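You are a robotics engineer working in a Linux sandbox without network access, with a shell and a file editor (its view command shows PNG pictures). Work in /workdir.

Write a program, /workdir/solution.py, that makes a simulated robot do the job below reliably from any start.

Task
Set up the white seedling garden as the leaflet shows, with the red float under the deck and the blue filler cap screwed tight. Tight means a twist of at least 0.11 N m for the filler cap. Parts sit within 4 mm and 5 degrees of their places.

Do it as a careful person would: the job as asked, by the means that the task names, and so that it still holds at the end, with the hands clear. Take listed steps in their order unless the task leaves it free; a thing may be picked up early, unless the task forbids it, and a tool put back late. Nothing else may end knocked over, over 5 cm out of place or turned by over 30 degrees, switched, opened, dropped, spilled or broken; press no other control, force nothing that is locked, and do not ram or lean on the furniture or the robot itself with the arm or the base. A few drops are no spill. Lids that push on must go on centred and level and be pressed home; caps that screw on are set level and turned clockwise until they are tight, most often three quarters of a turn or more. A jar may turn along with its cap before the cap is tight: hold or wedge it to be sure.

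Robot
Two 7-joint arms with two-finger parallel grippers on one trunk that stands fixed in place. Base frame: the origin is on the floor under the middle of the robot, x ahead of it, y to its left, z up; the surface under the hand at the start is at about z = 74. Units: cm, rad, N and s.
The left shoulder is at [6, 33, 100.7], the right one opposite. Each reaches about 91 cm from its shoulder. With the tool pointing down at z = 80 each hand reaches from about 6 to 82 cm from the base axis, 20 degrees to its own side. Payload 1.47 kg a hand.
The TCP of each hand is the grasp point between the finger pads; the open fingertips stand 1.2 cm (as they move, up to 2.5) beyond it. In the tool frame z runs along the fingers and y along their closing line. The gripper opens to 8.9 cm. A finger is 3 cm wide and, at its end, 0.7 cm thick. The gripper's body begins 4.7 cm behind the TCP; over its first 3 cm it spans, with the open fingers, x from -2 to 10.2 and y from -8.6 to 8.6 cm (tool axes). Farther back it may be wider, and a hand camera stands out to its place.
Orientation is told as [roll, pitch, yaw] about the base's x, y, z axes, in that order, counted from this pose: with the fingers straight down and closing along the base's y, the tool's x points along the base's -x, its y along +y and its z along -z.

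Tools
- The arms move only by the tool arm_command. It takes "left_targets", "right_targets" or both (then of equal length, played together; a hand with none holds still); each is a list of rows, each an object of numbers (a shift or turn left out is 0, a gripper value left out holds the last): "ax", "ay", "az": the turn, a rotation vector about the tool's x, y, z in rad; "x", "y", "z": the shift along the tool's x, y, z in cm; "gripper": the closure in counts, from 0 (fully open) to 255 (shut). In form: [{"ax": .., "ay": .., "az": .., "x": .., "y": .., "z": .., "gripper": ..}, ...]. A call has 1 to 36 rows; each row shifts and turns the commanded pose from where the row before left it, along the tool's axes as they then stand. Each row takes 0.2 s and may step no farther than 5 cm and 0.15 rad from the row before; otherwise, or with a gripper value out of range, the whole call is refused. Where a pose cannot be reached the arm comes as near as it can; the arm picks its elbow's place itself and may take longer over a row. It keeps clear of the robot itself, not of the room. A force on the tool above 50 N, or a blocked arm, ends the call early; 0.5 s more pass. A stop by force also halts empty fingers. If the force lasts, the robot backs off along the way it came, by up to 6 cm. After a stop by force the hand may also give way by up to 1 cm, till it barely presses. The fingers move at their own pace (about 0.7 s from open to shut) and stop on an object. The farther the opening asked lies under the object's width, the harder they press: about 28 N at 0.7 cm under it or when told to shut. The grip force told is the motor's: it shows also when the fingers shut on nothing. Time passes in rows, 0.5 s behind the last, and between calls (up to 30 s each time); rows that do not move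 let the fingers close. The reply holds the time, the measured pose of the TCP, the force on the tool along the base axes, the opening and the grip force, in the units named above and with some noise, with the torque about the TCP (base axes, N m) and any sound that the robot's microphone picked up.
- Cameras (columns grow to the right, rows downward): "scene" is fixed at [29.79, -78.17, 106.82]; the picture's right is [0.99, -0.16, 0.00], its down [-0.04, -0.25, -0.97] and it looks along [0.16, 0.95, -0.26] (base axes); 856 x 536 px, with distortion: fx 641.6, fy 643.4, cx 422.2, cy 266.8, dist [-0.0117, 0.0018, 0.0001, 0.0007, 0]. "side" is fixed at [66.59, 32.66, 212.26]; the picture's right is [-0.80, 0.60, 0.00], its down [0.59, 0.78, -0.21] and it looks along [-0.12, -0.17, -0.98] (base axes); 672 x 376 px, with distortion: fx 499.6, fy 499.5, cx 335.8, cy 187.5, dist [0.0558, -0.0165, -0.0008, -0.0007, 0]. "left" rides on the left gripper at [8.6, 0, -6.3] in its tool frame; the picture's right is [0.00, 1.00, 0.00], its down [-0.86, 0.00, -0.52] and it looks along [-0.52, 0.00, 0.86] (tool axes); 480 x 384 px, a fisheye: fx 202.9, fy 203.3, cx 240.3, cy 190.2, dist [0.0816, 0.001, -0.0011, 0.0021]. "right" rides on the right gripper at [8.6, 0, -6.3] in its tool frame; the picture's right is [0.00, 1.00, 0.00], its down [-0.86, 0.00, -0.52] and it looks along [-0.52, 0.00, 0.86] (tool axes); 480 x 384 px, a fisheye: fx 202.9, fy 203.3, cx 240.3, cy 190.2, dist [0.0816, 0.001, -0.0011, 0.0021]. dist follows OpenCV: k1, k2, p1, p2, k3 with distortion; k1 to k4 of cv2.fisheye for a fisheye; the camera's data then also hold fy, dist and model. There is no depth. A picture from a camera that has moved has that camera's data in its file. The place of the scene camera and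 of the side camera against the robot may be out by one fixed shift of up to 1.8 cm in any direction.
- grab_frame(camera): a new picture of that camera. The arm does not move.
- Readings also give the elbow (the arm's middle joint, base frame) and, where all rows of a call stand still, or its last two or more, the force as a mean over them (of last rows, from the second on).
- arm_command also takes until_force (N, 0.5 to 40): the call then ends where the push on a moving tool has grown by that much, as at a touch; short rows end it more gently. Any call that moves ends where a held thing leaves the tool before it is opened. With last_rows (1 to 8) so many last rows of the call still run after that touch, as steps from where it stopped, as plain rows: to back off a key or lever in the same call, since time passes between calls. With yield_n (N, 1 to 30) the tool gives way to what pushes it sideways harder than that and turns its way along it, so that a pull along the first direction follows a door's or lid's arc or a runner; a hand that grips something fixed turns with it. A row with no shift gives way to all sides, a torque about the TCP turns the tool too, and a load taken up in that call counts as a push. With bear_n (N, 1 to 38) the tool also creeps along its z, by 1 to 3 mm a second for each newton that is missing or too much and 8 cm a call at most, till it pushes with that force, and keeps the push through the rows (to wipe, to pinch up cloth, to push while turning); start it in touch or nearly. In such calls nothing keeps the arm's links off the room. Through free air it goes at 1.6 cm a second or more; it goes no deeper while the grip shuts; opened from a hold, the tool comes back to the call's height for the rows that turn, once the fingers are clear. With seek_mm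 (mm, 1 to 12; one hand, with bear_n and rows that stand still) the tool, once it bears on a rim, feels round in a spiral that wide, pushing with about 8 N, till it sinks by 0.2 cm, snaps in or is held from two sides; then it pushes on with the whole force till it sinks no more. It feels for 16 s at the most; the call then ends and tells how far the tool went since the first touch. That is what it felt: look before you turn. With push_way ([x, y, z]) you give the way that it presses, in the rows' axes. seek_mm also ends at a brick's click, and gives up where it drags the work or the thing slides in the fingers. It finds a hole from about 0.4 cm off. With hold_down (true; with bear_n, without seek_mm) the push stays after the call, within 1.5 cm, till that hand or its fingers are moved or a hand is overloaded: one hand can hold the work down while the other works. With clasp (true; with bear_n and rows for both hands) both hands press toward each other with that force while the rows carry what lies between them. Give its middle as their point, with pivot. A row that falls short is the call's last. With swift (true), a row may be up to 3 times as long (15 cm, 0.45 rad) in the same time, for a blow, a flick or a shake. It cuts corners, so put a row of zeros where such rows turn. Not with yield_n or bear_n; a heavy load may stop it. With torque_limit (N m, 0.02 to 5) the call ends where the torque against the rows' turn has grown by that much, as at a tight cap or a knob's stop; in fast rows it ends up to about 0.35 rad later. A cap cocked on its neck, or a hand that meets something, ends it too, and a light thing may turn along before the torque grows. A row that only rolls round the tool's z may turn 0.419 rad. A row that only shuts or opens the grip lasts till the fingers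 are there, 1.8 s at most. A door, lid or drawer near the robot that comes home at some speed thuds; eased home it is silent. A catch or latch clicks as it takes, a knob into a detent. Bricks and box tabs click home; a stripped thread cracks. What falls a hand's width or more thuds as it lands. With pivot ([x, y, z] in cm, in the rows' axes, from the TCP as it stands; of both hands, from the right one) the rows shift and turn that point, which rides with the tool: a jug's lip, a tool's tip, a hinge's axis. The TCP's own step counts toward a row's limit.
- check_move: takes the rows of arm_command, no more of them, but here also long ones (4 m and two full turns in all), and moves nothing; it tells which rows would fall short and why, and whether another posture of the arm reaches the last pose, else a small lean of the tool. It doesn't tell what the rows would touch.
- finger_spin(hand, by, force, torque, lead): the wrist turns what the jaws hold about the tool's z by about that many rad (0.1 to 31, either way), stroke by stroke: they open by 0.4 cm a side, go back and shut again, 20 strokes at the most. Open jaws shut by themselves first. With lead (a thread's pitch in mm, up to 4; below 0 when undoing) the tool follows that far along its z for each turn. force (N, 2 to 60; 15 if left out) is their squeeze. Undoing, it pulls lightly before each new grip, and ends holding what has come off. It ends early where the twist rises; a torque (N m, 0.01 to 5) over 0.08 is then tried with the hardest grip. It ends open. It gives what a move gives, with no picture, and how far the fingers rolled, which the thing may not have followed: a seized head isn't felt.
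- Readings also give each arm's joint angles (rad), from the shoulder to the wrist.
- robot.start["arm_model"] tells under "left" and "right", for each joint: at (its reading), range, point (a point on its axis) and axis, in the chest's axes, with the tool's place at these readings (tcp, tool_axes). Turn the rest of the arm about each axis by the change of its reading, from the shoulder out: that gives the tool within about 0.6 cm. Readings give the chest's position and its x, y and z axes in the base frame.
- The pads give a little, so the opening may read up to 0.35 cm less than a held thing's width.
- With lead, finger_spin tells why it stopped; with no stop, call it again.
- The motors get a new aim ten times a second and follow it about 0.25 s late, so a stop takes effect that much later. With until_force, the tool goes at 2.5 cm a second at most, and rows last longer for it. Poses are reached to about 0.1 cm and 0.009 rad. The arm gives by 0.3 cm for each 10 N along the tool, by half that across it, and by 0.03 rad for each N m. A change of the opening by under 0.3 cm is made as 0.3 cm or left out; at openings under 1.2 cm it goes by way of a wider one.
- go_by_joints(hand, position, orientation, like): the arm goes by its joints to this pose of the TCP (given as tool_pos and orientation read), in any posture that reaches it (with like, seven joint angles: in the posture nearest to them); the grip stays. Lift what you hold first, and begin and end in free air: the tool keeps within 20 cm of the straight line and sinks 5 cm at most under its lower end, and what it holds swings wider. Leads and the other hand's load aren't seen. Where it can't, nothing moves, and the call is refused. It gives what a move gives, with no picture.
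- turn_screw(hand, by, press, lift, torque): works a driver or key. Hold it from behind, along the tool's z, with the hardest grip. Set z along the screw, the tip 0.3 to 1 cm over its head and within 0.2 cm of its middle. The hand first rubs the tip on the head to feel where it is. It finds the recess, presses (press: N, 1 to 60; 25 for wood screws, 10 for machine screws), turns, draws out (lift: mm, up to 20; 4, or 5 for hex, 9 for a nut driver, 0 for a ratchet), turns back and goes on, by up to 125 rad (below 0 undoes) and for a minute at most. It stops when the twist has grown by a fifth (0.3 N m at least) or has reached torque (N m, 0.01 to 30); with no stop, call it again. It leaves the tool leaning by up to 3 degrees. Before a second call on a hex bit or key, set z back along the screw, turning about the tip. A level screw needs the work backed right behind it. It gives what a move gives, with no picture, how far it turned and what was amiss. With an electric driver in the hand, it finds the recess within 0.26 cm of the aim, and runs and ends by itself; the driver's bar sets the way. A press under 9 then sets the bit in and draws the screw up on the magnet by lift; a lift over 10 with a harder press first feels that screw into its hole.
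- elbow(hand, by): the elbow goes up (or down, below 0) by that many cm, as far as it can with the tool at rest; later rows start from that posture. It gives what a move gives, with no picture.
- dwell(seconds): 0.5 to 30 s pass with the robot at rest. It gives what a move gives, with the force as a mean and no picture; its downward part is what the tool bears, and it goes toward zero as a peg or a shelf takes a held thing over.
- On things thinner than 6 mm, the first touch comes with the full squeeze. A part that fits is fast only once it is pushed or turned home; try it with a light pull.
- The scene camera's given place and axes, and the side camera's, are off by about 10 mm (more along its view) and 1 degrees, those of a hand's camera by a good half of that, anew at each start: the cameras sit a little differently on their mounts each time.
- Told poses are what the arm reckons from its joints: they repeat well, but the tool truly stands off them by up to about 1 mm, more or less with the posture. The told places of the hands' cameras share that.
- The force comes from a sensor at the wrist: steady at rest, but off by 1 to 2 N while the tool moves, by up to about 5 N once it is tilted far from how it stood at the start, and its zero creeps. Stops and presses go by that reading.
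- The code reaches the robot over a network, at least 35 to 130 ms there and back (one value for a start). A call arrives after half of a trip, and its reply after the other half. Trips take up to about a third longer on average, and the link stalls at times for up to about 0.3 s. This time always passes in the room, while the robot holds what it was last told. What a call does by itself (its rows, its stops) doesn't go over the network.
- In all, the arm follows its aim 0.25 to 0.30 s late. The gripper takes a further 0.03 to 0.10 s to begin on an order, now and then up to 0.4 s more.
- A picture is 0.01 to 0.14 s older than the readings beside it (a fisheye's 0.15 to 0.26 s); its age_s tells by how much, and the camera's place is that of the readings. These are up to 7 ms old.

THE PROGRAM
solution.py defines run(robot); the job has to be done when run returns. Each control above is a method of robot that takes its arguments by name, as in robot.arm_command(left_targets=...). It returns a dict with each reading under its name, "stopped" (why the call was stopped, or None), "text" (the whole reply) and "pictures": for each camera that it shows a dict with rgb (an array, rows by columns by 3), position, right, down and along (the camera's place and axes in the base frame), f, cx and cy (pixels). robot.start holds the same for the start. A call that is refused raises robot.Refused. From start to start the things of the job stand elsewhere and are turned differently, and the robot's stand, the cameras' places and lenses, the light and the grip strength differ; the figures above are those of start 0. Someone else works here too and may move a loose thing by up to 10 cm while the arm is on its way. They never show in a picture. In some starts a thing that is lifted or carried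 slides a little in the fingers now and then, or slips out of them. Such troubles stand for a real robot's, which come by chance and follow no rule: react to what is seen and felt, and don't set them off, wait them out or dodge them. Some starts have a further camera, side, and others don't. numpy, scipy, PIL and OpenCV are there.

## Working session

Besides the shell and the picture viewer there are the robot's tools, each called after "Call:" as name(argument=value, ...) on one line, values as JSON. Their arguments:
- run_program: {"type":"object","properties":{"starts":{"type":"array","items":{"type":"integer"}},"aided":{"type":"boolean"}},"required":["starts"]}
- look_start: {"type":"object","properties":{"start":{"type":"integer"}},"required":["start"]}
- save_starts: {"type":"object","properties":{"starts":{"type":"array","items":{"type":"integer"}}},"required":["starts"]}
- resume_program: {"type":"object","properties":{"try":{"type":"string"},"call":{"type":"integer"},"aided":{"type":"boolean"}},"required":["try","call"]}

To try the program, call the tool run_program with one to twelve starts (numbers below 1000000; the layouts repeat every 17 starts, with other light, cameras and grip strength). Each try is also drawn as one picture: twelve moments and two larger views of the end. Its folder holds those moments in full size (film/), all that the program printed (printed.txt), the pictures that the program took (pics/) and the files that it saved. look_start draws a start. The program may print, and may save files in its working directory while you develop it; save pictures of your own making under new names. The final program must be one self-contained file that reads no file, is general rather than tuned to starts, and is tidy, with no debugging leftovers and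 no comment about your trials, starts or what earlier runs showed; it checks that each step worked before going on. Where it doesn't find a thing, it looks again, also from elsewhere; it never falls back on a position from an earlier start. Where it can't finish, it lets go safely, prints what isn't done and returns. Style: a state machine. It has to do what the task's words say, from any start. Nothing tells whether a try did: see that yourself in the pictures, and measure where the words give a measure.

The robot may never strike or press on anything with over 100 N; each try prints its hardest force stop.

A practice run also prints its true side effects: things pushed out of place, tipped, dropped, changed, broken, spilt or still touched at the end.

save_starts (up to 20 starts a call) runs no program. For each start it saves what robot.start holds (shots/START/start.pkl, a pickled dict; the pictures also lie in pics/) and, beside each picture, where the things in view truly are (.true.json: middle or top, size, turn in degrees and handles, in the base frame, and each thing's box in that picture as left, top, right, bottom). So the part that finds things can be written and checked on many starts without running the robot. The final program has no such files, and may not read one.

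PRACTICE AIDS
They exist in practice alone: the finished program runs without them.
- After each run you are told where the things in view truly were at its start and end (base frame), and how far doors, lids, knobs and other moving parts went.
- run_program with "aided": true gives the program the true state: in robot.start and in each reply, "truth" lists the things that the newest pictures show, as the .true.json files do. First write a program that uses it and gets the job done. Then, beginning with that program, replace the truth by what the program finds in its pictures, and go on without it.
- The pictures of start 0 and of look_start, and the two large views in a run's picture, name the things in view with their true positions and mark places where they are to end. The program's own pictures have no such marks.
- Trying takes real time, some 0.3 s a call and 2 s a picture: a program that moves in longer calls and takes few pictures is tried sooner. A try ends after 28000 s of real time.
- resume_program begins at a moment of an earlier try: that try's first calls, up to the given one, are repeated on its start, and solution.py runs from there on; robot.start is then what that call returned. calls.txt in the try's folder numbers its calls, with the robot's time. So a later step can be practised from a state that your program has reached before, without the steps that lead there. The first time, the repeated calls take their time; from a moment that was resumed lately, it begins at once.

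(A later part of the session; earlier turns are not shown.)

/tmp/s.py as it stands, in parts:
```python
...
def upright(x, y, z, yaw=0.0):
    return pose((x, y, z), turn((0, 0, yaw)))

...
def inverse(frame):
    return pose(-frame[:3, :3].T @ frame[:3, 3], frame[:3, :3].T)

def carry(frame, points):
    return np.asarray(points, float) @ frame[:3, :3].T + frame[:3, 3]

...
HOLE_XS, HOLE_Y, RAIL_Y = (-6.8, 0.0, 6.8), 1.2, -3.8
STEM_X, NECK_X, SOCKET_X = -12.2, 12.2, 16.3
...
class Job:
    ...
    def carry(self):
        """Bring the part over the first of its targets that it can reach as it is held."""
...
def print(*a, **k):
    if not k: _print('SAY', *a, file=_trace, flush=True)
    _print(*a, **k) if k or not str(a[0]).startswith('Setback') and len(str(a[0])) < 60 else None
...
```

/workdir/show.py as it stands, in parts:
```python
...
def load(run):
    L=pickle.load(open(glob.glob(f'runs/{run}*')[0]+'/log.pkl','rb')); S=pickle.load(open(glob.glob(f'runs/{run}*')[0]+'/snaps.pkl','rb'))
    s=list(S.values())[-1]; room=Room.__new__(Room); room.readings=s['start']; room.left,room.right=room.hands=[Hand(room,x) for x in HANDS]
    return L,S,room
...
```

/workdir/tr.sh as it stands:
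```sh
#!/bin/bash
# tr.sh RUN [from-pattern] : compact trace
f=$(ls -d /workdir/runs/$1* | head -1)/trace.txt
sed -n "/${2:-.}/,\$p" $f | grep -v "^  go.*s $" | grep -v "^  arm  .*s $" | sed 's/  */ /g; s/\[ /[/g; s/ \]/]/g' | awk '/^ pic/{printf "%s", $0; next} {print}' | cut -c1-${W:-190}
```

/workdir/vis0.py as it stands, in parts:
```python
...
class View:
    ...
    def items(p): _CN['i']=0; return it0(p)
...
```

Call:
run_program(starts=[91,97,98,100,101,103,104,105], aided=true)

```text
start 91: the program ran to its end; ended at 1238 s after 797 calls; force stops 0; side effects: none; picture: runs/030_start91/film.png
truly, at the start (base frame, cm): garden tank middle [73.2, 4.8, 77.5], turned -90.0 degrees; level float middle [45.2, -14.5, 78.1], turned -16.0 degrees; garden deck middle [50.7, 5.2, 75.1], turned -83.0 degrees; net cup middle [49.5, 33.4, 76.5], turned -163.0 degrees; seedling plug middle [52.9, 56.2, 76.6], turned -163.0 degrees; clear dome middle [65.2, 38.3, 76.3], turned -80.0 degrees; kale marker middle [59.3, -20.3, 77.5], turned -92.0 degrees; net cup middle [84.1, 43.4, 76.5], turned -158.0 degrees; seedling plug middle [73.4, 36.9, 76.6], turned -158.0 degrees; clear dome middle [53.3, 24.9, 76.3], turned 7.0 degrees; basil marker middle [64.3, -20.5, 77.5], turned -92.0 degrees; net cup middle [74.3, 27.5, 76.5], turned 96.0 degrees; seedling plug middle [64.8, 31.2, 76.6], turned -88.0 degrees; clear dome middle [54.6, 46.1, 76.3], turned 119.0 degrees; chard marker middle [54.3, -20.2, 77.5], turned -92.0 degrees; lamp post middle [71.0, -18.0, 83.5], turned -92.0 degrees
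truly, at the end (base frame, cm): garden tank middle [73.1, 4.7, 77.5], turned -91.0 degrees; level float middle [74.5, 17.0, 78.7], turned -62.0 degrees; garden deck middle [73.2, 4.8, 81.1], turned -91.0 degrees; net cup middle [74.4, 4.7, 79.2], turned 108.0 degrees; seedling plug middle [74.0, -1.9, 79.7], turned 46.0 degrees; clear dome middle [74.3, 4.7, 83.1], turned -156.0 degrees; kale marker middle [69.5, 11.6, 83.0], turned -91.0 degrees; net cup middle [74.1, -2.0, 79.2], turned 165.0 degrees; seedling plug middle [74.4, 4.8, 79.7], turned 168.0 degrees; clear dome middle [74.6, 11.6, 83.1], turned -7.0 degrees; basil marker middle [69.4, 4.9, 83.0], turned -91.0 degrees; net cup middle [74.5, 11.5, 79.2], turned 63.0 degrees; seedling plug middle [74.6, 11.6, 79.7], turned -107.0 degrees; clear dome middle [74.1, -2.0, 83.1], turned -165.0 degrees; chard marker middle [69.2, -2.0, 83.0], turned -91.0 degrees; lamp post middle [72.8, -11.5, 85.5], turned -106.0 degrees
The garden is set up.

start 97: the program ran to its end; ended at 1050 s after 738 calls; force stops 0; side effects: none; picture: runs/030_start97/film.png
truly, at the start (base frame, cm): garden tank middle [70.8, -5.8, 77.5], turned -91.0 degrees; level float middle [45.0, -33.5, 78.1], turned -44.0 degrees; garden deck middle [47.2, -5.0, 75.1], turned -89.0 degrees; net cup middle [51.3, 21.4, 76.5], turned -20.0 degrees; seedling plug middle [53.7, 39.5, 76.6], turned 63.0 degrees; clear dome middle [56.0, 31.7, 76.3], turned 50.0 degrees; kale marker middle [57.5, -32.8, 77.5], turned -80.0 degrees; net cup middle [88.9, 27.5, 76.5], turned -84.0 degrees; seedling plug middle [82.2, 21.0, 76.6], turned -158.0 degrees; clear dome middle [62.9, 42.1, 76.3], turned -177.0 degrees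; basil marker middle [62.4, -31.9, 77.5], turned -80.0 degrees; net cup middle [69.2, 18.6, 76.5], turned 145.0 degrees; seedling plug middle [66.6, 28.4, 76.6], turned 19.0 degrees; clear dome middle [71.0, 40.8, 76.3], turned -152.0 degrees; chard marker middle [52.6, -33.7, 77.5], turned -80.0 degrees; lamp post middle [68.4, -28.1, 83.5], turned -80.0 degrees
truly, at the end (base frame, cm): garden tank middle [70.8, -5.8, 77.5], turned -91.0 degrees; level float middle [72.2, 6.3, 78.7], turned -74.0 degrees; garden deck middle [70.8, -5.8, 81.1], turned -91.0 degrees; net cup middle [71.9, -5.8, 79.2], turned 12.0 degrees; seedling plug middle [71.9, -12.5, 79.7], turned -84.0 degrees; clear dome middle [72.1, 1.0, 83.1], turned 20.0 degrees; kale marker middle [67.2, 1.1, 83.0], turned -91.0 degrees; net cup middle [71.9, -12.6, 79.2], turned -122.0 degrees; seedling plug middle [72.0, 1.0, 79.7], turned -165.0 degrees; clear dome middle [71.8, -12.7, 83.1], turned 33.0 degrees; basil marker middle [67.1, -5.7, 83.0], turned -91.0 degrees; net cup middle [72.1, 1.0, 79.2], turned 140.0 degrees; seedling plug middle [71.9, -5.8, 79.7], turned -18.0 degrees; clear dome middle [71.9, -5.8, 83.1], turned 132.0 degrees; chard marker middle [66.9, -12.5, 83.0], turned -91.0 degrees; lamp post middle [70.6, -22.1, 85.5], turned -76.0 degrees
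The garden is set up.

start 98: the program ran to its end; ended at 1116 s after 777 calls; force stops 0; side effects: none; picture: runs/030_start98/film.png
truly, at the start (base frame, cm): garden tank middle [72.6, 2.5, 77.5], turned -85.0 degrees; level float middle [53.5, -24.4, 78.1], turned -87.0 degrees; garden deck middle [48.3, 3.7, 75.1], turned -88.0 degrees; net cup middle [47.2, 26.6, 76.5], turned -141.0 degrees; seedling plug middle [66.0, 41.0, 76.6], turned 90.0 degrees; clear dome middle [73.6, 41.1, 76.3], turned 150.0 degrees; kale marker middle [63.7, -23.1, 77.5], turned -93.0 degrees; net cup middle [46.6, 40.2, 76.5], turned 103.0 degrees; seedling plug middle [72.4, 33.2, 76.6], turned 74.0 degrees; clear dome middle [61.9, 32.3, 76.3], turned 98.0 degrees; basil marker middle [68.7, -23.4, 77.5], turned -93.0 degrees; net cup middle [71.1, 55.3, 76.5], turned 172.0 degrees; seedling plug middle [44.4, 49.4, 76.6], turned -149.0 degrees; clear dome middle [81.6, 42.7, 76.3], turned 95.0 degrees; chard marker middle [58.7, -22.8, 77.5], turned -93.0 degrees; lamp post middle [75.4, -21.1, 83.5], turned -93.0 degrees
truly, at the end (base frame, cm): garden tank middle [72.6, 2.5, 77.5], turned -85.0 degrees; level float middle [72.7, 14.8, 78.7], turned -142.0 degrees; garden deck middle [72.6, 2.5, 81.1], turned -85.0 degrees; net cup middle [73.2, 9.3, 79.2], turned -146.0 degrees; seedling plug middle [73.9, 2.6, 79.7], turned 64.0 degrees; clear dome middle [73.8, 2.6, 83.1], turned 98.0 degrees; kale marker middle [68.2, 9.0, 83.0], turned -86.0 degrees; net cup middle [73.9, 2.6, 79.2], turned -28.0 degrees; seedling plug middle [73.2, 9.3, 79.7], turned 142.0 degrees; clear dome middle [73.2, 9.3, 83.1], turned 71.0 degrees; basil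 marker middle [68.8, 2.2, 83.0], turned 95.0 degrees; net cup middle [74.5, -4.2, 79.2], turned 98.0 degrees; seedling plug middle [74.6, -4.2, 79.7], turned -144.0 degrees; clear dome middle [74.5, -4.2, 83.1], turned 82.0 degrees; chard marker middle [69.4, -4.5, 83.0], turned -85.0 degrees; lamp post middle [73.9, -13.7, 85.5], turned -85.0 degrees
The garden is set up.

start 100: the program ran to its end; ended at 1214 s after 919 calls; force stops 0; side effects: none; picture: runs/030_start100/film.png
truly, at the start (base frame, cm): garden tank middle [68.0, -7.9, 77.5], turned -87.0 degrees; level float middle [81.9, -31.0, 78.1], turned 82.0 degrees; garden deck middle [43.3, -13.3, 75.1], turned -90.0 degrees; net cup middle [69.4, 16.4, 76.5], turned 159.0 degrees; seedling plug middle [62.7, 34.3, 76.6], turned 91.0 degrees; clear dome middle [47.7, 23.4, 76.3], turned -73.0 degrees; kale marker middle [57.2, -32.5, 77.5], turned -90.0 degrees; net cup middle [57.6, 22.9, 76.5], turned -21.0 degrees; seedling plug middle [45.5, 35.1, 76.6], turned 1.0 degrees; clear dome middle [69.1, 27.4, 76.3], turned -146.0 degrees; basil marker middle [62.2, -32.5, 77.5], turned -90.0 degrees; net cup middle [39.8, 26.1, 76.5], turned 99.0 degrees; seedling plug middle [82.6, 36.1, 76.6], turned 90.0 degrees; clear dome middle [43.3, 44.5, 76.3], turned -72.0 degrees; chard marker middle [52.2, -32.5, 77.5], turned -90.0 degrees; lamp post middle [68.8, -29.7, 83.5], turned -90.0 degrees
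truly, at the end (base frame, cm): garden tank middle [68.0, -7.9, 77.5], turned -87.0 degrees; level float middle [68.7, 4.4, 78.7], turned 83.0 degrees; garden deck middle [68.0, -7.9, 81.1], turned -87.0 degrees; net cup middle [69.0, -0.9, 79.2], turned 126.0 degrees; seedling plug middle [69.0, -0.9, 79.7], turned 75.0 degrees; clear dome middle [69.3, -7.7, 83.1], turned -41.0 degrees; kale marker middle [64.0, -1.3, 83.0], turned -87.0 degrees; net cup middle [69.3, -7.7, 79.2], turned -71.0 degrees; seedling plug middle [69.6, -14.5, 79.7], turned 15.0 degrees; clear dome middle [69.0, -0.9, 83.1], turned -174.0 degrees; basil marker middle [64.2, -8.1, 83.0], turned -87.0 degrees; net cup middle [69.5, -14.6, 79.2], turned -38.0 degrees; seedling plug middle [69.2, -7.9, 79.7], turned 51.0 degrees; clear dome middle [69.5, -14.6, 83.1], turned 112.0 degrees; chard marker middle [64.6, -14.9, 83.0], turned -87.0 degrees; lamp post middle [68.7, -24.1, 85.5], turned -87.0 degrees
The garden is set up.

start 101: the program ran to its end; ended at 1247 s after 876 calls; force stops 0; side effects: none; picture: runs/030_start101/film.png
truly, at the start (base frame, cm): garden tank middle [62.6, -12.4, 77.5], turned -96.0 degrees; level float middle [43.3, -28.2, 78.1], turned 149.0 degrees; garden deck middle [38.5, -8.7, 75.1], turned -88.0 degrees; net cup middle [40.7, 17.3, 76.5], turned -168.0 degrees; seedling plug middle [34.2, 29.5, 76.6], turned 6.0 degrees; clear dome middle [42.0, 28.7, 76.3], turned 117.0 degrees; kale marker middle [53.4, -37.8, 77.5], turned -97.0 degrees; net cup middle [42.8, 37.6, 76.5], turned -105.0 degrees; seedling plug middle [73.4, 35.1, 76.6], turned 114.0 degrees; clear dome middle [68.7, 23.4, 76.3], turned 68.0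 degrees; basil marker middle [58.4, -38.5, 77.5], turned -97.0 degrees; net cup middle [57.8, 26.1, 76.5], turned -43.0 degrees; seedling plug middle [60.7, 17.0, 76.6], turned -172.0 degrees; clear dome middle [53.1, 12.6, 76.3], turned -7.0 degrees; chard marker middle [48.4, -37.2, 77.5], turned -97.0 degrees; lamp post middle [65.3, -36.6, 83.5], turned -97.0 degrees
truly, at the end (base frame, cm): garden tank middle [62.6, -12.4, 77.5], turned -96.0 degrees; level float middle [65.2, -0.5, 78.7], turned -157.0 degrees; garden deck middle [62.6, -12.4, 81.1], turned -96.0 degrees; net cup middle [64.5, -5.8, 79.2], turned 82.0 degrees; seedling plug middle [63.2, -19.3, 79.7], turned 91.0 degrees; clear dome middle [63.1, -19.2, 83.1], turned -22.0 degrees; kale marker middle [59.6, -5.2, 83.0], turned -96.0 degrees; net cup middle [63.1, -19.2, 79.2], turned 158.0 degrees; seedling plug middle [63.8, -12.5, 79.7], turned 10.0 degrees; clear dome middle [63.8, -12.4, 83.1], turned 18.0 degrees; basil marker middle [58.9, -12.0, 83.0], turned -96.0 degrees; net cup middle [63.8, -12.4, 79.2], turned -150.0 degrees; seedling plug middle [64.5, -5.8, 79.7], turned -85.0 degrees; clear dome middle [64.5, -5.8, 83.1], turned -22.0 degrees; chard marker middle [58.2, -18.8, 83.0], turned -96.0 degrees; lamp post middle [60.9, -28.6, 85.5], turned -96.0 degrees
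The garden is set up.

start 103: the program ran to its end; ended at 1131 s after 856 calls; force stops 0; side effects: none; picture: runs/030_start103/film.png
truly, at the start (base frame, cm): garden tank middle [63.3, -11.5, 77.5], turned -89.0 degrees; level float middle [38.7, -28.8, 78.1], turned 73.0 degrees; garden deck middle [39.5, -10.0, 75.1], turned -90.0 degrees; net cup middle [37.3, 21.5, 76.5], turned -102.0 degrees; seedling plug middle [38.4, 12.4, 76.6], turned 114.0 degrees; clear dome middle [38.7, 37.7, 76.3], turned -8.0 degrees; kale marker middle [52.6, -38.5, 77.5], turned -86.0 degrees; net cup middle [57.5, 26.4, 76.5], turned -126.0 degrees; seedling plug middle [32.2, 9.4, 76.6], turned -176.0 degrees; clear dome middle [45.9, 27.5, 76.3], turned 3.0 degrees; basil marker middle [57.6, -38.2, 77.5], turned -86.0 degrees; net cup middle [60.2, 13.4, 76.5], turned -74.0 degrees; seedling plug middle [68.3, 40.6, 76.6], turned 67.0 degrees; clear dome middle [51.6, 15.1, 76.3], turned 12.0 degrees; chard marker middle [47.7, -38.8, 77.5], turned -86.0 degrees; lamp post middle [64.1, -35.1, 83.5], turned -86.0 degrees
truly, at the end (base frame, cm): garden tank middle [63.2, -11.6, 77.5], turned -89.0 degrees; level float middle [64.2, 0.6, 78.7], turned 44.0 degrees; garden deck middle [63.3, -11.7, 81.1], turned -89.0 degrees; net cup middle [64.6, -18.4, 79.2], turned 118.0 degrees; seedling plug middle [64.4, -4.8, 79.7], turned -116.0 degrees; clear dome middle [64.7, -18.3, 83.1], turned -146.0 degrees; kale marker middle [59.4, -5.0, 83.0], turned -89.0 degrees; net cup middle [64.5, -11.6, 79.2], turned -163.0 degrees; seedling plug middle [64.5, -11.7, 79.7], turned 146.0 degrees; clear dome middle [64.5, -11.6, 83.1], turned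 -162.0 degrees; basil marker middle [59.5, -11.7, 83.0], turned -89.0 degrees; net cup middle [64.5, -4.8, 79.2], turned -93.0 degrees; seedling plug middle [64.7, -18.3, 79.7], turned -56.0 degrees; clear dome middle [64.4, -4.7, 83.1], turned -3.0 degrees; chard marker middle [59.6, -18.5, 83.0], turned -89.0 degrees; lamp post middle [63.4, -27.9, 85.5], turned -75.0 degrees
The garden is set up.

start 104: the program ran to its end; ended at 1163 s after 743 calls; force stops 0; side effects: none; picture: runs/030_start104/film.png
truly, at the start (base frame, cm): garden tank middle [68.7, -10.6, 77.5], turned -93.0 degrees; level float middle [50.0, -27.3, 78.1], turned 56.0 degrees; garden deck middle [45.8, -7.7, 75.1], turned -89.0 degrees; net cup middle [78.5, 36.0, 76.5], turned 84.0 degrees; seedling plug middle [44.4, 29.1, 76.6], turned -170.0 degrees; clear dome middle [63.4, 19.8, 76.3], turned 75.0 degrees; kale marker middle [52.6, -35.9, 77.5], turned -91.0 degrees; net cup middle [41.3, 37.8, 76.5], turned 55.0 degrees; seedling plug middle [70.3, 16.9, 76.6], turned 82.0 degrees; clear dome middle [80.4, 13.5, 76.3], turned 56.0 degrees; basil marker middle [57.6, -35.9, 77.5], turned -91.0 degrees; net cup middle [49.1, 15.6, 76.5], turned -176.0 degrees; seedling plug middle [56.1, 26.5, 76.6], turned 116.0 degrees; clear dome middle [55.3, 38.6, 76.3], turned 85.0 degrees; chard marker middle [47.6, -35.8, 77.5], turned -91.0 degrees; lamp post middle [64.2, -33.3, 83.5], turned -91.0 degrees
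truly, at the end (base frame, cm): garden tank middle [67.7, -10.7, 77.5], turned -90.0 degrees; level float middle [68.9, 1.5, 78.7], turned -154.0 degrees; garden deck middle [67.7, -10.8, 81.1], turned -90.0 degrees; net cup middle [68.8, -10.7, 79.2], turned 50.0 degrees; seedling plug middle [68.9, -17.5, 79.7], turned 48.0 degrees; clear dome middle [68.8, -10.6, 83.1], turned 22.0 degrees; kale marker middle [63.9, -3.9, 83.0], turned -90.0 degrees; net cup middle [68.9, -17.5, 79.2], turned -62.0 degrees; seedling plug middle [68.9, -4.0, 79.7], turned 169.0 degrees; clear dome middle [68.9, -3.9, 83.1], turned 26.0 degrees; basil marker middle [63.9, -10.7, 83.0], turned -90.0 degrees; net cup middle [68.9, -3.9, 79.2], turned 176.0 degrees; seedling plug middle [68.8, -10.7, 79.7], turned 32.0 degrees; clear dome middle [68.9, -17.4, 83.1], turned -47.0 degrees; chard marker middle [63.9, -17.5, 83.0], turned -90.0 degrees; lamp post middle [67.6, -27.0, 85.5], turned -90.0 degrees
The garden is set up.

start 105: the program ran to its end; ended at 1041 s after 740 calls; force stops 0; side effects: none; picture: runs/030_start105/film.png
truly, at the start (base frame, cm): garden tank middle [67.4, -6.4, 77.5], turned -98.0 degrees; level float middle [43.9, -24.7, 78.1], turned 142.0 degrees; garden deck middle [42.6, -2.8, 75.1], turned -91.0 degrees; net cup middle [46.6, 18.3, 76.5], turned -80.0 degrees; seedling plug middle [47.7, 30.0, 76.6], turned -159.0 degrees; clear dome middle [44.0, 41.7, 76.3], turned 122.0 degrees; kale marker middle [56.0, -34.5, 77.5], turned -92.0 degrees; net cup middle [40.0, 29.0, 76.5], turned 166.0 degrees; seedling plug middle [62.2, 30.2, 76.6], turned -37.0 degrees; clear dome middle [55.5, 45.7, 76.3], turned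 -114.0 degrees; basil marker middle [61.0, -34.6, 77.5], turned -92.0 degrees; net cup middle [64.7, 20.0, 76.5], turned -91.0 degrees; seedling plug middle [75.8, 25.6, 76.6], turned 69.0 degrees; clear dome middle [82.6, 34.4, 76.3], turned 125.0 degrees; chard marker middle [51.0, -34.4, 77.5], turned -92.0 degrees; lamp post middle [67.6, -32.1, 83.5], turned -92.0 degrees
truly, at the end (base frame, cm): garden tank middle [67.4, -6.4, 77.5], turned -98.0 degrees; level float middle [70.2, 5.5, 78.7], turned 89.0 degrees; garden deck middle [67.4, -6.4, 81.1], turned -98.0 degrees; net cup middle [68.5, -6.6, 79.2], turned -158.0 degrees; seedling plug middle [67.7, -13.1, 79.7], turned -90.0 degrees; clear dome middle [68.4, -6.6, 83.1], turned -67.0 degrees; kale marker middle [64.6, 0.8, 83.0], turned -98.0 degrees; net cup middle [67.7, -13.2, 79.2], turned 8.0 degrees; seedling plug middle [68.5, -6.6, 79.7], turned -77.0 degrees; clear dome middle [67.7, -13.1, 83.1], turned 90.0 degrees; basil marker middle [63.7, -5.9, 83.0], turned -98.0 degrees; net cup middle [69.6, 0.2, 79.2], turned -111.0 degrees; seedling plug middle [69.5, 0.1, 79.7], turned 75.0 degrees; clear dome middle [69.5, 0.2, 83.1], turned 74.0 degrees; chard marker middle [62.7, -12.6, 83.0], turned -98.0 degrees; lamp post middle [65.1, -22.6, 85.5], turned -83.0 degrees
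The garden is set up.
```

```bash
cd /workdir; grep -l "leant\|hardest" runs/030_*/trace.txt; ./sum.py 030 | cut -c1-170 | head -70
```

```text
== 030_start91
  251 CHEC p47 net cup cap left tilt 0.38: DOUBT net cup 1
  307 AIM p60 net cup float left tilt 0.15: SAY Setback: the net cup seems to have slid in the fingers
  313 EXAMINE net cup float left tilt 0.15
  666 AIM p132 post float right tilt 0.78: SAY Setback: the post seems to have slid in the fingers
  669 EXAMINE post float right tilt 0.78
  741 DRAW lamp bar left tilt 0.00 DRAW
  796 FINI p162 lamp bar left tilt 0.69: SAY The garden is set up.
== 030_start97
  700 AIM p141 lamp bar right tilt 0.30: SAY Setback: the lamp bar seems to have slid in the fingers
  703 EXAMINE lamp bar right tilt 0.30
  737 FINI p150 lamp bar right tilt 0.30: SAY The garden is set up.
== 030_start98
  248 CHEC p47 net cup cap left tilt 0.38: DOUBT net cup 1
  384 CHEC p75 plug middle left tilt 0.30: DOUBT plug 1
  464 GRAS p94 dome middle left tilt 0.30: SAY Setback: the dome isn't where it was
  472 SEAR p100 dome middle left tilt 0.30: PIN dome True [81.68 40.37 76.25] lean 0.00 e [-0.1 0. 0.]
  776 FINI p159 lamp bar left tilt 0.45: SAY The garden is set up.
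== 030_start100
  459 CHEC p53 net cup middle left tilt 0.30: DOUBT net cup 1
  918 FINI p147 lamp bar right tilt 0.00: SAY The garden is set up.
== 030_start101
  0 SURV p7 : SAY Setback: the left arm has no clear way
  21 SURV p8 : SAY Setback: the left arm has no clear way
  323 CHEC p53 net cup cap left tilt 0.38: DOUBT net cup 1
  380 AIM p65 net cup float left tilt 0.15: fit net cup 0.50 23 d [-0.11 0.06 -0.08 -0.09 -0.24 0.01] e [0.3 0. -0.4]
  380 AIM p65 net cup float left tilt 0.15: SAY Setback: the net cup seems to have slid in the fingers
  383 EXAMINE net cup float left tilt 0.15
  409 AIM p74 net cup float left tilt 0.15: SAY Setback: the net cup seems to have slid in the fingers
  415 EXAMINE net cup float left tilt 0.15
  434 EXAMINE net cup float left tilt 0.15
  net cup float left tilt 0.15: 4 tries
  875 FINI p171 lamp bar right tilt 0.00: SAY The garden is set up.
== 030_start103
  855 FINI p145 lamp bar right tilt 0.00: SAY The garden is set up.
== 030_start104
  363 CHEC p73 plug middle left tilt 0.30: DOUBT plug 1
  628 AIM p128 post float right tilt 0.30: SAY Setback: the post seems to have slid in the fingers
  634 EXAMINE post float right tilt 0.30
  742 FINI p153 lamp bar right tilt 0.00: SAY The garden is set up.
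== 030_start105
  132 DRAW filler cap right tilt 0.45 DRAW
  243 CHEC p49 net cup cap left tilt 0.38: DOUBT net cup 1
  375 CHEC p77 plug middle left tilt 0.30: DOUBT plug 1
  739 FINI p151 lamp bar right tilt 0.00: SAY The garden is set up.
```

View /workdir/runs/030_start104/film.png

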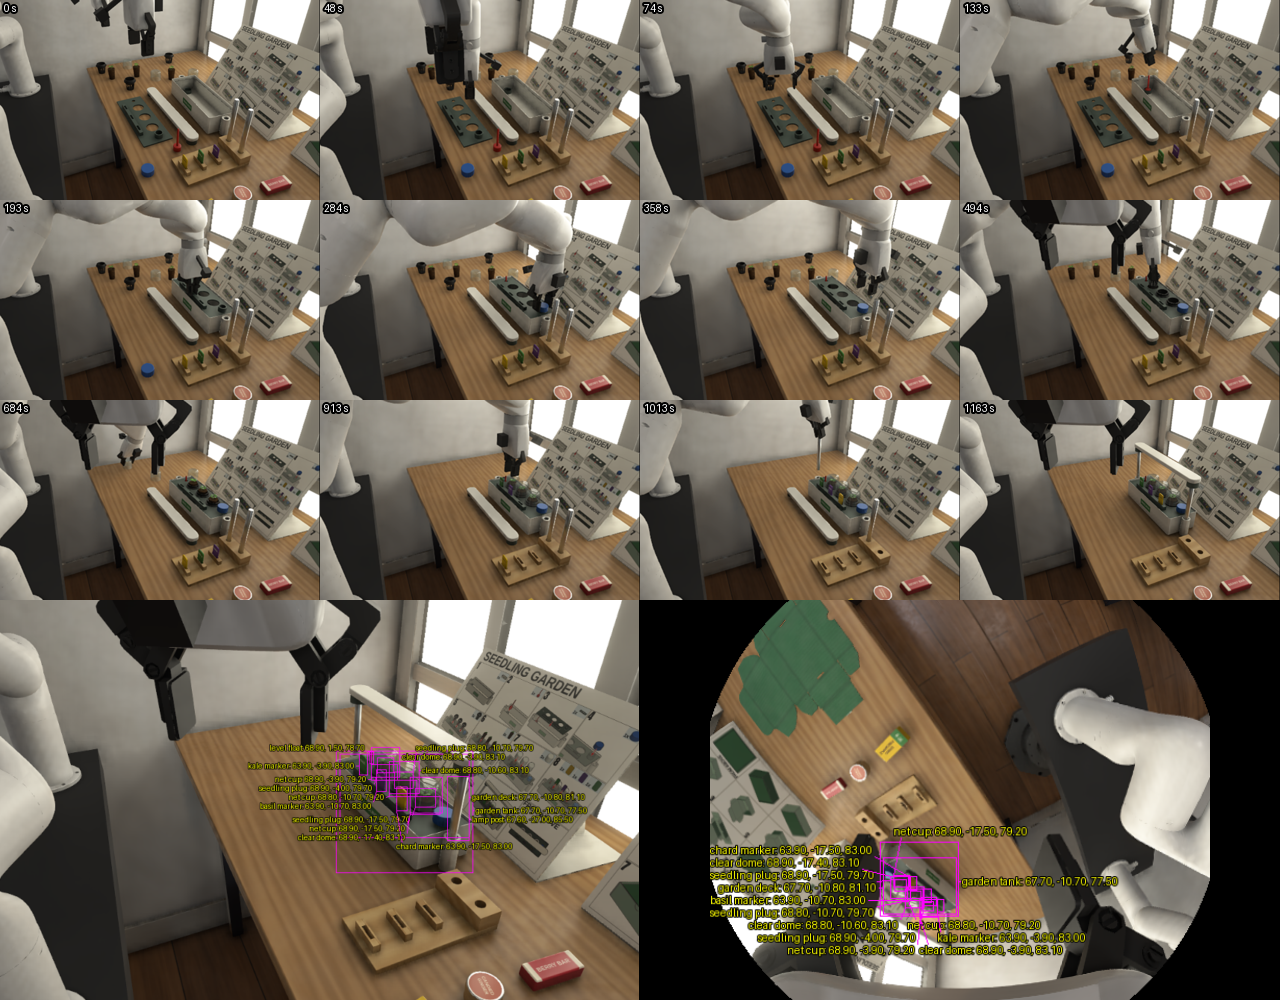

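```bash
cd /workdir && ls runs/030_start104; cat > y5.py <<'E'
from show import *
import collections
E=collections.defaultdict(list)
for d in sorted(glob.glob('runs/028_*')+glob.glob('runs/030_*')):
    if 'garden is set' not in open(d+'/trace.txt').read(): continue
    L=pickle.load(open(d+'/log.pkl','rb')); T=L[-1][2]['truth']; T=T['things'] if isinstance(T,dict) else T
    if d.endswith('104'): print(T[:3])
    deck=[t for t in T if 'deck' in t['name']][0]; tank=[t for t in T if 'tank' in t['name']][0]
    F=upright(*deck['centre'][:2],74,np.radians(deck['turn_deg'] if 'turn_deg' in deck else deck['turn']))
    for t in T:
        p=carry(inverse(F),t['centre']); n=t['name'].split()[-1]
        seats={'marker':[(x,RAIL_Y) for x in HOLE_XS],'float':[(STEM_X,HOLE_Y)],'post':[(-16.3,0),(16.3,0)],'tank':[(0,0)],'deck':[(0,0)]}.get(n,[(x,HOLE_Y) for x in HOLE_XS])
        E[n].append([*min((p[:2]-s for s in seats),key=norm),p[2]])
for n,e in E.items(): e=np.array(e); print(n,len(e),'mean',e.mean(0),'sd',e.std(0),'max',np.abs(e-[0,0,e[:,2].mean()]).max(0))
E
python3 y5.py
```

```text
calls.txt
film
film.png
log.pkl
pics
printed.txt
snaps.pkl
solution.py
trace.txtTraceback (most recent call last):
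  File "/workdir/y5.py", line 9, in <module>
    F=upright(*deck['centre'][:2],74,np.radians(deck['turn_deg'] if 'turn_deg' in deck else deck['turn']))
                                                                                            ~~~~^^^^^^^^
KeyError: 'turn'
```

```bash
cd /workdir && head -30 runs/030_start101/trace.txt | cut -c1-170; W=160 ./tr.sh 030_start101 "APPROACH.*cup at the float" | head -64
```

```text
  pic 0
  pic 1
[0] SURVEY t=0
  go right [ 44.33 -17.77 105.26] q [ 0.39 -0.23 -0.    2.04 -0.    1.33 -2.46] dq 0.01 dp 0.06 w 8.88 1.4s 
  pic 2
  go right [ 53.77  -8.33 105.26] q [ 0.42  0.21  0.07  1.54 -0.02  1.4  -1.38] dq 0.07 dp 0.04 w 8.88 2.2s 
  pic 3
  go right [ 63.86 -20.19 107.83] q [ 0.23  0.2  -0.02  1.55  0.02  1.15 -0.1 ] dq 0.02 dp 0.03 w 8.88 2.4s 
  pic 4
  go right [ 30. -46. 114.] q [-0.47 -0.65 -0.01  2.11 -0.01  1.68 -0.34] dq 0.03 dp 0.02 w 8.88 2.8s 
  go left [ 44.33  19.77 105.26] q [-0.35 -0.31  0.59  2.05  0.17  1.35 -2.67] dq 0.06 dp 0.09 w 8.88 1.8s 
  pic 5
  go left [ 53.77  10.33 105.26] q [ 0.42  0.17  0.03  1.58 -0.01  1.39 -1.42] dq 0.03 dp 0.07 w 8.88 2.4s 
  pic 6
  go left [57.46 25.53 99.14] q [ 0.53  0.5  -0.68  1.38  0.47  1.71 -1.08] dq 0.06 dp 0.05 w 8.88 1.9s 
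  go left [ 63.1   22.33 115.83] q [ 1.03  0.99 -1.97  1.23  1.26  1.9  -0.67] dq 0.08 dp 0.07 w 8.88 2.4s 
  go left [ 63.86  22.19 107.83] q [ 1.13  1.13 -1.94  1.48  1.32  1.78 -0.76] dq 0.08 dp 0.02 w 8.88 1.3s 
  pic 7
SAY Setback: the left arm has no clear way
[21] RECOVER t=25
[21] SURVEY t=25
  go right [ 58.33 -17.77 105.26] q [ 0.25  0.23  0.04  1.51 -0.01  1.4  -2.55] dq 0.04 dp 0.12 w 8.88 4.0s 
  pic 8
  go right [ 30. -46. 114.] q [-0.44 -0.65 -0.04  2.11 -0.02  1.68 -2.33] dq 0.05 dp 0.07 w 8.88 2.0s 
SAY Setback: the left arm has no clear way
[25] RECOVER t=32
[25] SURVEY t=32
  go right [ 32.33 -17.77 105.26] q [ 0.54 -0.6  -0.01  2.34 -0.01  1.41 -2.31] dq 0.01 dp 0.08 w 8.88 3.7s 
  pic 9
  go right [ 41.77  -8.33 105.26] q [ 0.57 -0.15  0.03  1.96  0.    1.34 -1.26] dq 0.03 dp 0.10 w 8.88 2.2s 
[361] APPROACH t=526 net cup at the float's end [40.66 17.19] left cost 1.2 tilt 0.15
 pic 62 fit net cup 0.80 49 d [0.04 0.1 0. 0. 0. 0.02] e [-0. -0. 0.]
[365] GRASP t=533
 arm {'until_force': 4.0} [40.78,17.08,83.08] m[-0.02 -0.03 0.02] F [0.2,-0.1,-0.1] T [0.01,0.02,0.02] w 6.6 g 0.1 el 30.29 2.2s 
 pic 63 fit net cup 0.78 95 d [-0.01 0. 0. 0. 0. -0.] e [-0. -0. 0.]
 arm {'until_force': 4.0} [40.77,17.13,79.57] m[-0.02 0.02 0.01] F [0.3,-0.1,0.0] T [0.0,0.05,0.03] w 6.6 g 0.0 el 29.18 2.2s 
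 pic 64 fit net cup 0.75 143 d [0.02 -0.02 0. 0. 0. -0.] e [0. -0. 0.]
[375] CARRY t=545
[380] AIM t=551
 pic 65 fit net cup 0.50 23 d [-0.11 0.06 -0.08 -0.09 -0.24 0.01] e [0.3 0. -0.4]
 best net cup 0.66 31 d [0.1 0.06 -0.46 -0.07 -0.89 0.01] lean 0.02 e [0.1 -0. -0.1]
SAY Setback: the net cup seems to have slid in the fingers
[382] RECOVER t=552
 arm {'until_force': 8} [64.32,-5.77,92.75] m[-0.02 0.02 0.01] F [0.2,-0.2,-0.6] T [0.02,0.01,0.02] w 4.64 g 25.7 el 18.49 2.0s 
[383] EXAMINE t=554
 pic 66 pic 67 pic 68 fit net cup 0.57 90 d [-0.03 0.1 -0.33 -0.12 -0.15 0.01] e [0.1 0. -0.2]
 best net cup 0.69 106 d [0.15 0.07 -0.54 -0.08 -1.71 0.01] lean 0.03 e [0. -0. -0.]
 fit net cup 0.65 31 d [-0. 0.03 0. -0.05 0.03 0.01] e [-0. 0. -0.]
[392] CARRY t=564
[393] AIM t=568
 pic 69 fit net cup 0.58 27 d [0. 0.01 0.05 -0.01 0.03 0.] e [-0. 0.1 -0.1]
 best net cup 0.62 29 d [-0.2 0.01 0.23 -0.01 0.24 -0.] lean 0.00 e [0.2 0.1 -0.2]
 fit tank 0.85 292 d [-0.01 0.02 0. 0. 0. 0.08] e [0.1 0. 0.]
 arm {'until_force': 4.0} [64.53,-5.83,86.28] m[-0.04 -0.02 0.06] F [0.1,-0.1,-0.2] T [0.01,0.02,0.02] w 4.64 g 25.7 el 18.2 2.2s 
 pic 70 fit net cup 0.53 48 d [-0.03 0.01 0.06 -0.01 0.03 0.] e [0.1 0.1 -0.]
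 best net cup 0.55 49 d [-0.15 0.01 0.24 -0. -1.12 -0.] lean 0.02 e [0.3 0.1 -0.2]
 fit tank 0.83 529 d [0.01 0. 0. 0. 0. 0.01] e [0.1 0. 0.]
 arm {'until_force': 4.0} [64.52,-5.81,86.25] m[-0.06 -0.01 0.03] F [0.2,0.0,-0.5] T [0.0,0.03,0.02] w 4.64 g 26.1 el 18.2 1.2s 
[399] SEAT t=574
 arm {'until_force': 4.0} [64.62,-5.81,83.01] m[0.04 -0.01 0.44] F [0.3,-0.1,0.2] T [-0.01,0.02,0.02] w 4.64 g 25.6 el 17.9 4.7s stopped in row 19): the force o
[401] AIM t=581
 pic 71 fit net cup 0.54 26 d [-0.01 0.01 0.05 -0.01 0.01 0.] e [0. 0. -0.1]
 best net cup 0.62 26 d [0.04 0. 0.11 -0.01 -2.03 0.] lean 0.04 e [0.1 0. -0.1]
 fit tank 0.83 277 d [0.03 0.01 0. 0. 0. -0.] e [0.1 0. 0.]
 arm {'until_force': 4.0} [64.53,-5.9,86.2] m[-0.06 0.05 -0.02] F [0.1,-0.3,-0.2] T [0.03,0.02,0.03] w 4.64 g 25.7 el 18.3 1.7s 
 pic 72 fit net cup 0.50 46 d [-0.04 0.02 0.05 -0.01 0.03 0.] e [-0. 0. -0.]
 best net cup 0.65 52 d [-0.6 0.01 0.82 -0. -11.45 -0.] lean 0.20 e [1.2 0.2 -0.7]
 fit tank 0.80 512 d [-0.01 0. 0. 0. 0. -0.] e [0.1 0. 0.]
 arm {'until_force': 4.0} [64.53,-5.89,86.22] m[-0.05 0.05 0.] F [0.1,0.3,-0.2] T [-0.05,0.02,0.02] w 4.64 g 25.7 el 18.3 1.3s 
[407] SEAT t=586
 arm {'until_force': 4.0} [64.62,-5.96,83.01] m[0.04 -0.02 0.44] F [0.0,0.1,0.5] T [-0.03,0.0,0.02] w 4.64 g 25.5 el 18.0 4.5s stopped in row 19): the force on 
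[409] AIM t=594
 pic 73 fit net cup 0.56 26 d [0.01 0.01 0.05 -0.01 -0.01 0.] e [-0. -0. -0.1]
 best net cup 0.66 22 d [0.5 0.01 0.03 -0.01 -7.67 0.] lean 0.13 e [-0.2 -0. -0.1]
 fit tank 0.83 276 d [-0.01 0. 0. 0. 0. 0.01] e [0.1 0. 0.]
 arm {'until_force': 4.0} [64.55,-5.6,86.17] m[-0.05 0.04 -0.05] F [-0.3,0.0,-0.3] T [-0.02,-0.05,0.02] w 4.64 g 25.9 el 18.49 1.8s 
 pic 74 fit net cup 0.48 44 d [-0.01 0.01 0.05 -0. 0. -0.] e [-0. 0.1 -0.1]
 best net cup 0.55 36 d [0.43 0.01 0.08 -0.01 -8.23 0.] lean 0.14 e [-0.1 0.1 -0.1]
SAY Setback: the net cup seems to have slid in the fingers
[414] RECOVER t=598
 arm {'until_force': 8} [64.46,-5.56,89.18] m[-0.09 0.05 -0.01] F [-0.3,-0.1,-0.4] T [0.01,-0.05,0.01] w 4.64 g 26.0 el 18.79 2.2s 
[415] EXAMINE t=600
 pic 75 pic 76 pic 77 fit net cup 0.58 88 d [-0.02 0.01 0.05 -0.01 -0.03 -0.] e [-0. 0. -0.1]
 best net cup 0.59 89 d [-0.04 0.01 0.07 -0.01 0.18 -0.] lean 0.00 e [0. 0. -0.1]
[425] CARRY t=612
[426] AIM t=617
 pic 78 fit net cup 0.64 30 d [0.01 -0. 0.02 0. 0.06 -0.] e [0. 0.1 -0.1]
 best net cup 0.64 30 d [-0.09 0. 0.08 0.01 0.66 -0.] lean 0.01 e [0.1 0.1 -0.2]
 fit tank 0.85 292 d [-0.01 -0.01 0. 0. 0. -0.02] e [0.1 0. 0.]
 arm {'until_force': 4.0} [64.53,-5.65,86.24] m[-0.04 0.01 -0.03] F [-0.2,-0.1,-0.2] T [0.0,-0.03,0.02] w 4.64 g 26.2 el 18.21 2.1s 
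 pic 79 fit net cup 0.57 52 d [-0.03 -0. 0.03 0.01 0.03 -0.] e [0. 0. -0.1]
 best net cup 0.67 54 d [-0.56 -0.01 0.75 0.03 -10.58 0.] lean 0.19 e [1.1 0.2 -0.7]
 fit tank 0.82 526 d [0. -0. 0. 0. 0. -0.] e [0.1 0. 0.]
 arm {'until_force': 4.0} [64.54,-5.65,86.27] m[-0.03 0.02 0.] F [-0.1,0.0,-0.1] T [-0.01,-0.01,0.02] w 4.64 g 25.5 el 18.21 1.4s 
```

```bash
cd /workdir && sed -n 30,60p runs/030_start101/trace.txt | cut -c1-150; python3 - <<'E'
import pickle
L=pickle.load(open('runs/030_start104/log.pkl','rb')); T=L[-1][2]['truth']; print(T[:2])
E
grep -n "tank" runs/030_start104/trace.txt | awk '{print}' | sed 's/  */ /g' | sed -n 1,14p | cut -c1-120; W=170 ./tr.sh 030_start104 TIGHTEN | head -50
```

```text
  go right [ 41.77  -8.33 105.26] q [ 0.57 -0.15  0.03  1.96  0.    1.34 -1.26] dq 0.03 dp 0.10 w 8.88 2.2s 
  pic 10
  go right [ 59.67 -17.77 105.26] q [ 0.29  0.29 -0.02  1.43  0.    1.43 -0.02] dq 0.02 dp 0.07 w 8.88 3.2s 
  pic 11
  go right [ 30. -46. 114.] q [-0.47 -0.65 -0.01  2.11 -0.01  1.68 -0.35] dq 0.02 dp 0.08 w 8.88 2.8s 
  go left [ 56.35  24.16 100.31] q [ 0.89  0.67 -1.23  1.42  0.75  1.84 -0.75] dq 0.07 dp 0.09 w 8.88 2.1s 
  go left [ 50.23  10.33 113.26] q [ 0.49  0.1  -0.01  1.44 -0.    1.61 -0.8 ] dq 0.01 dp 0.08 w 8.88 2.2s 
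  go left [ 50.23  10.33 105.26] q [ 0.48  0.07 -0.01  1.71 -0.    1.37 -0.8 ] dq 0.01 dp 0.05 w 8.88 1.2s 
  pic 12
  go left [ 59.67  19.77 105.26] q [ 0.25  0.27 -0.01  1.45  0.01  1.43 -0.07] dq 0.01 dp 0.04 w 8.88 1.8s 
  pic 13
  go left [ 30.   26.5 114. ] q [-0.34 -0.8   0.32  2.14  0.23  1.76 -0.21] dq 0.04 dp 0.06 w 8.88 2.2s 
    best deck 0.93 339 d [ -0.12  -0.44   0.     0.     0.   179.93] lean 0.00 e [0.4 0.1 0. ]
    find lamp bar lean 0.0 z 74 0.71[ 49.9 -12.3] 0.31[ 76.3 -59.2] 0.31[ 76.3 -73.9]
    find tank lean 0.0 z 74 0.50[ 62.7 -12.4] 0.49[ 62.7 -12.4]
    find rack lean 0.0 z 74 0.61[ 53.4 -37.8]
    best tank 0.70 1290 d [ 0. -0.  0.  0.  0. -0.] lean 0.00 e [ 0.1 -0.   0. ]
    find leaflet lean 0.0 z 74 0.55[ 75.7 -64.5] 0.47[77.2 -5. ]
  go left [35.76 -9.63 86.51] q [ 0.92  0.28  0.04  1.99 -0.02  0.87 -1.87] dq 0.04 dp 0.09 w 8.88 13.7s 
  pic 14
  go left [ 37.61 -11.48  86.51] q [ 0.93  0.36  0.03  1.87 -0.01  0.91 -0.91] dq 0.03 dp 0.04 w 8.88 2.1s 
  pic 15
  go left [41.13 -9.63 86.51] q [0.87 0.38 0.01 1.84 0.   0.92 0.58] dq 0.01 dp 0.04 w 8.88 2.7s 
  pic 16
  go left [39.28 -6.11 86.51] q [ 0.89  0.26 -0.02  2.02  0.01  0.85  2.13] dq 0.02 dp 0.03 w 8.88 2.8s 
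  pic 17
  go left [ 30.   27.5 114. ] q [-0.12 -0.76  0.19  2.16  0.13  1.73  1.9 ] dq 0.02 dp 0.05 w 8.88 2.1s 
  go right [35.79 -7.95 86.51] q [ 0.67 -0.11  0.04  2.49 -0.01  0.76 -2.14] dq 0.04 dp 0.08 w 8.88 4.1s 
  pic 18
  go right [ 39.3  -11.46  86.51] q [ 0.47 -0.09  0.1   2.46  0.02  0.77  1.83] dq 0.10 dp 0.03 w 8.88 5.4s 
  pic 19
[{'name': 'garden tank', 'centre': [67.7, -10.7, 77.5], 'size': [35.3, 11.0, 7.0], 'yaw': -90.0, 'tilt': 0, 'foot_top_z': [74.0, 81.0]}, {'name': 'level float', 'centre': [68.9, 1.5, 78.7], 'size': [2.5, 2.5, 8.2], 'yaw': -154.0, 'tilt': 0, 'foot_top_z': [74.6, 82.8]}]
20: find tank lean 0.0 z 74 0.44[ 68.6 -10.6] 0.44[ 68.6 -10.6]
22: best tank 0.66 1461 d [ 0.01 0. 0. -0. -0. -179.99] lean 0.00 e [-0.1 0. 0. ]
72: fit tank 0.73 210 d [ 0.06 -0. 0. 0. 0. 0.12] e [-0. 0. 0.]
76: fit tank 0.71 366 d [ 0.02 0. 0. 0. 0. -0.05] e [0. 0. 0.]
85: fit tank 0.60 217 d [-0.02 -0.02 0. 0. 0. 0. ] e [-0. -0. 0.]
91: fit tank 0.66 784 d [-0.07 0.04 0. 0. 0. -0.1 ] e [-0.1 0. 0. ]
100: fit tank 0.70 468 d [-0.05 0.02 0. 0. 0. 0.08] e [-0.1 0.1 0. ]
139: fit tank 0.82 235 d [-0.03 0.02 0. 0. 0. -0.1 ] e [-0.1 0.1 0. ]
145: fit tank 0.72 903 d [ 0.03 -0.01 0. 0. 0. -0.07] e [-0.1 0.1 0. ]
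175: fit tank 0.68 179 d [-0.08 -0.07 0. 0. 0. 0.28] e [-0.2 0. 0. ]
179: fit tank 0.64 293 d [-0.01 0. 0. 0. 0. 0. ] e [-0.2 0. 0. ]
226: fit tank 0.57 220 d [-0.62 -0.16 0. 0. 0. 2.45] e [-0.1 0. 0. ]
232: fit tank 0.65 848 d [ 0.06 -0.01 0. 0. 0. 0.28] e [-0.1 0. 0. ]
265: fit tank 0.90 195 d [ 0.02 -0.13 0. 0. 0. -0.51] e [-0. -0.1 0. ]
[155] TIGHTEN t=270 off [0.25 0.08 0.74 -0.15 -0.06 -60.72]
 arm {'torque_limit': 0.15,'bear_n': 6} [69.09,-23.19,84.33] m[0.19 -0.26 -0.14] F [0.1,2.3,6.4] T [-0.15,0.21,0.03] w 3.51 g 28.2 el -25.89 5.0s 
 arm {'torque_limit': 0.15,'bear_n': 6} [69.26,-23.16,83.73] m[0.14 -0.32 -0.2] F [-2.3,-1.4,5.8] T [-0.22,-0.08,0.04] w 3.55 g 28.0 el -26.71 6.9s 
 arm {'torque_limit': 0.15,'bear_n': 6} [69.25,-23.05,83.76] m[0.13 -0.21 -0.17] F [-3.3,-3.7,7.0] T [-0.02,-0.06,0.03] w 3.51 g 28.2 el -27.38 7.0s 
 arm {'torque_limit': 0.15,'bear_n': 6} [69.28,-23.01,83.75] m[0.16 -0.17 -0.18] F [-1.2,-2.3,5.3] T [-0.01,0.04,0.03] w 3.51 g 27.8 el -28.2 7.1s 
 arm {'torque_limit': 0.15,'bear_n': 6} [69.28,-22.93,83.78] m[0.16 -0.09 -0.15] F [0.5,0.3,0.2] T [-0.1,0.09,-0.13] w 3.55 g 27.9 el -29.5 6.5s stopped in row 28d): the 
 arm {'bear_n': 6} [69.34,-22.92,83.78] m[0.07 0.02 0.] F [-4.1,-1.2,7.8] T [-0.13,0.1,0.19] w 3.55 g 27.6 el -29.39 1.3s 
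 dwell [-4.1, -1.3, 7.7] [-0.1, 0.1, 0.18]
 arm {'bear_n': 6} [69.34,-22.93,83.78] m[0.01 0. 0.] F [-3.7,-1.2,6.0] T [-0.1,0.01,0.21] w 3.55 g 28.2 el -29.3 1.4s 
 dwell [-3.7, -1.1, 6.2] [-0.11, 0.02, 0.21]
[194] RELEASE t=356 off [0.06 0.24 -0. 0.04 0.71 -82.9]
[196] CHECK t=358
 pic 39 fit tank 0.57 220 d [-0.62 -0.16 0. 0. 0. 2.45] e [-0.1 0. 0.]
 pic 40 pic 41 fit tank 0.65 848 d [0.06 -0.01 0. 0. 0. 0.28] e [-0.1 0. 0.]
 fit cap 0.88 130 d [-0.03 0.01 0.09 -0.03 -0.02 0.]
 fit cap 0.88 130 d [-0.04 0.02 0.11 -0.42 0.16 0.]
[205] CHOOSE t=372
[205] APPROACH t=372 net cup at the cap's end [41.3 37.63] left cost 2.7 tilt 0.52
 pic 42 fit net cup 0.72 47 d [0. 0.1 0. 0. 0. -0.01] e [0. -0.1 0.]
[210] GRASP t=384
 arm {'until_force': 4.0} [41.13,37.02,83.24] m[0.01 -0.03 -0.07] F [0.3,0.0,-0.3] T [0.02,0.05,0.04] w 6.59 g 0.0 el 29.68 2.3s 
 pic 43 fit net cup 0.70 92 d [0. -0.03 0. 0. 0. -0.] e [0. -0.1 0.]
 arm {'until_force': 4.0} [41.16,36.98,79.83] m[0.04 -0.04 0.02] F [0.1,-0.2,-0.1] T [0.03,0.05,0.04] w 6.59 g 0.1 el 32.0 2.3s 
 pic 44 fit net cup 0.70 139 d [0. -0.03 0. 0. 0. -0.01] e [0. -0.1 0.]
[220] CARRY t=396
[227] AIM t=406
 pic 45 fit net cup 0.71 33 d [0.08 0.07 0.11 -0.04 0.16 -0.] e [-0.1 0. 0.]
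 best net cup 0.75 34 d [0.16 0.06 0.06 -0.04 0.94 -0.] lean 0.01 e [-0.1 -0. 0.1]
 fit tank 0.90 195 d [0.02 -0.13 0. 0. 0. -0.51] e [-0. -0.1 0.]
 arm {'until_force': 4.0} [68.59,-17.14,87.03] m[0.02 -0.08 -0.01] F [0.3,0.0,-0.2] T [0.04,0.04,0.0] w 4.66 g 25.0 el 16.6 3.0s 
 pic 46 fit net cup 0.79 69 d [0.1 0.07 0.1 -0.05 0.21 -0.01] e [-0.1 0. 0.]
 fit tank 0.86 344 d [-0.01 0.02 0. 0. 0. 0.01] e [-0. -0.1 0.]
 arm {'until_force': 4.0} [68.54,-16.97,87.06] m[-0.01 0.06 0.04] F [0.4,-0.1,-0.2] T [0.05,0.05,0.0] w 4.66 g 25.7 el 16.72 1.2s 
[233] SEAT t=413
 arm {'until_force': 4.0} [68.54,-17.01,83.28] m[-0.01 0.02 -0.09] F [0.5,0.0,0.1] T [0.04,0.05,-0.01] w 4.66 g 25.6 el 16.32 4.5s 
[234] RELEASE t=417 off [-0.01 -0.01 0.71 0.14 -0.01 -134.89]
[236] CHECK t=420
 pic 47 fit tank 0.90 202 d [0.03 -0.02 0. 0. 0. 0.01] e [-0. -0.1 0.]
 fit net cup 0.66 43 d [0.06 0.07 -0. -0.3 0.28 -0.] e [-0. -0.1 -0.1]
 fit net cup 0.81 53 d [0.08 0.05 0.42 -3.19 -0.76 -0.] e [-0.1 -0.1 0.4]
[238] CHOOSE t=421
[238] APPROACH t=421 net cup in the middle [78.27 35.89] left cost 1.8 tilt 0.30
 pic 48 fit net cup 0.75 50 d [0.19 0.06 0. 0. 0. -0.03] e [-0. -0.1 0.]
[242] GRASP t=427
 arm {'until_force': 4.0} [78.03,35.83,83.19] m[-0.02 -0.01 -0.01] F [0.3,0.0,-0.2] T [0.02,0.05,0.02] w 6.59 g 0.1 el 27.52 2.4s 
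 pic 49 fit net cup 0.76 101 d [-0.04 -0.02 0. 0. 0. -0.] e [-0.1 -0.1 0.]
 arm {'until_force': 4.0} [77.97,35.8,79.66] m[-0.04 -0.02 -0.04] F [0.1,0.0,-0.1] T [0.02,0.03,0.02] w 6.59 g 0.0 el 27.48 2.4s 
 pic 50 fit net cup 0.75 143 d [-0.02 -0. 0. 0. 0. 0.] e [-0.1 -0.1 0.]
[252] CARRY t=440
[257] AIM t=448
```

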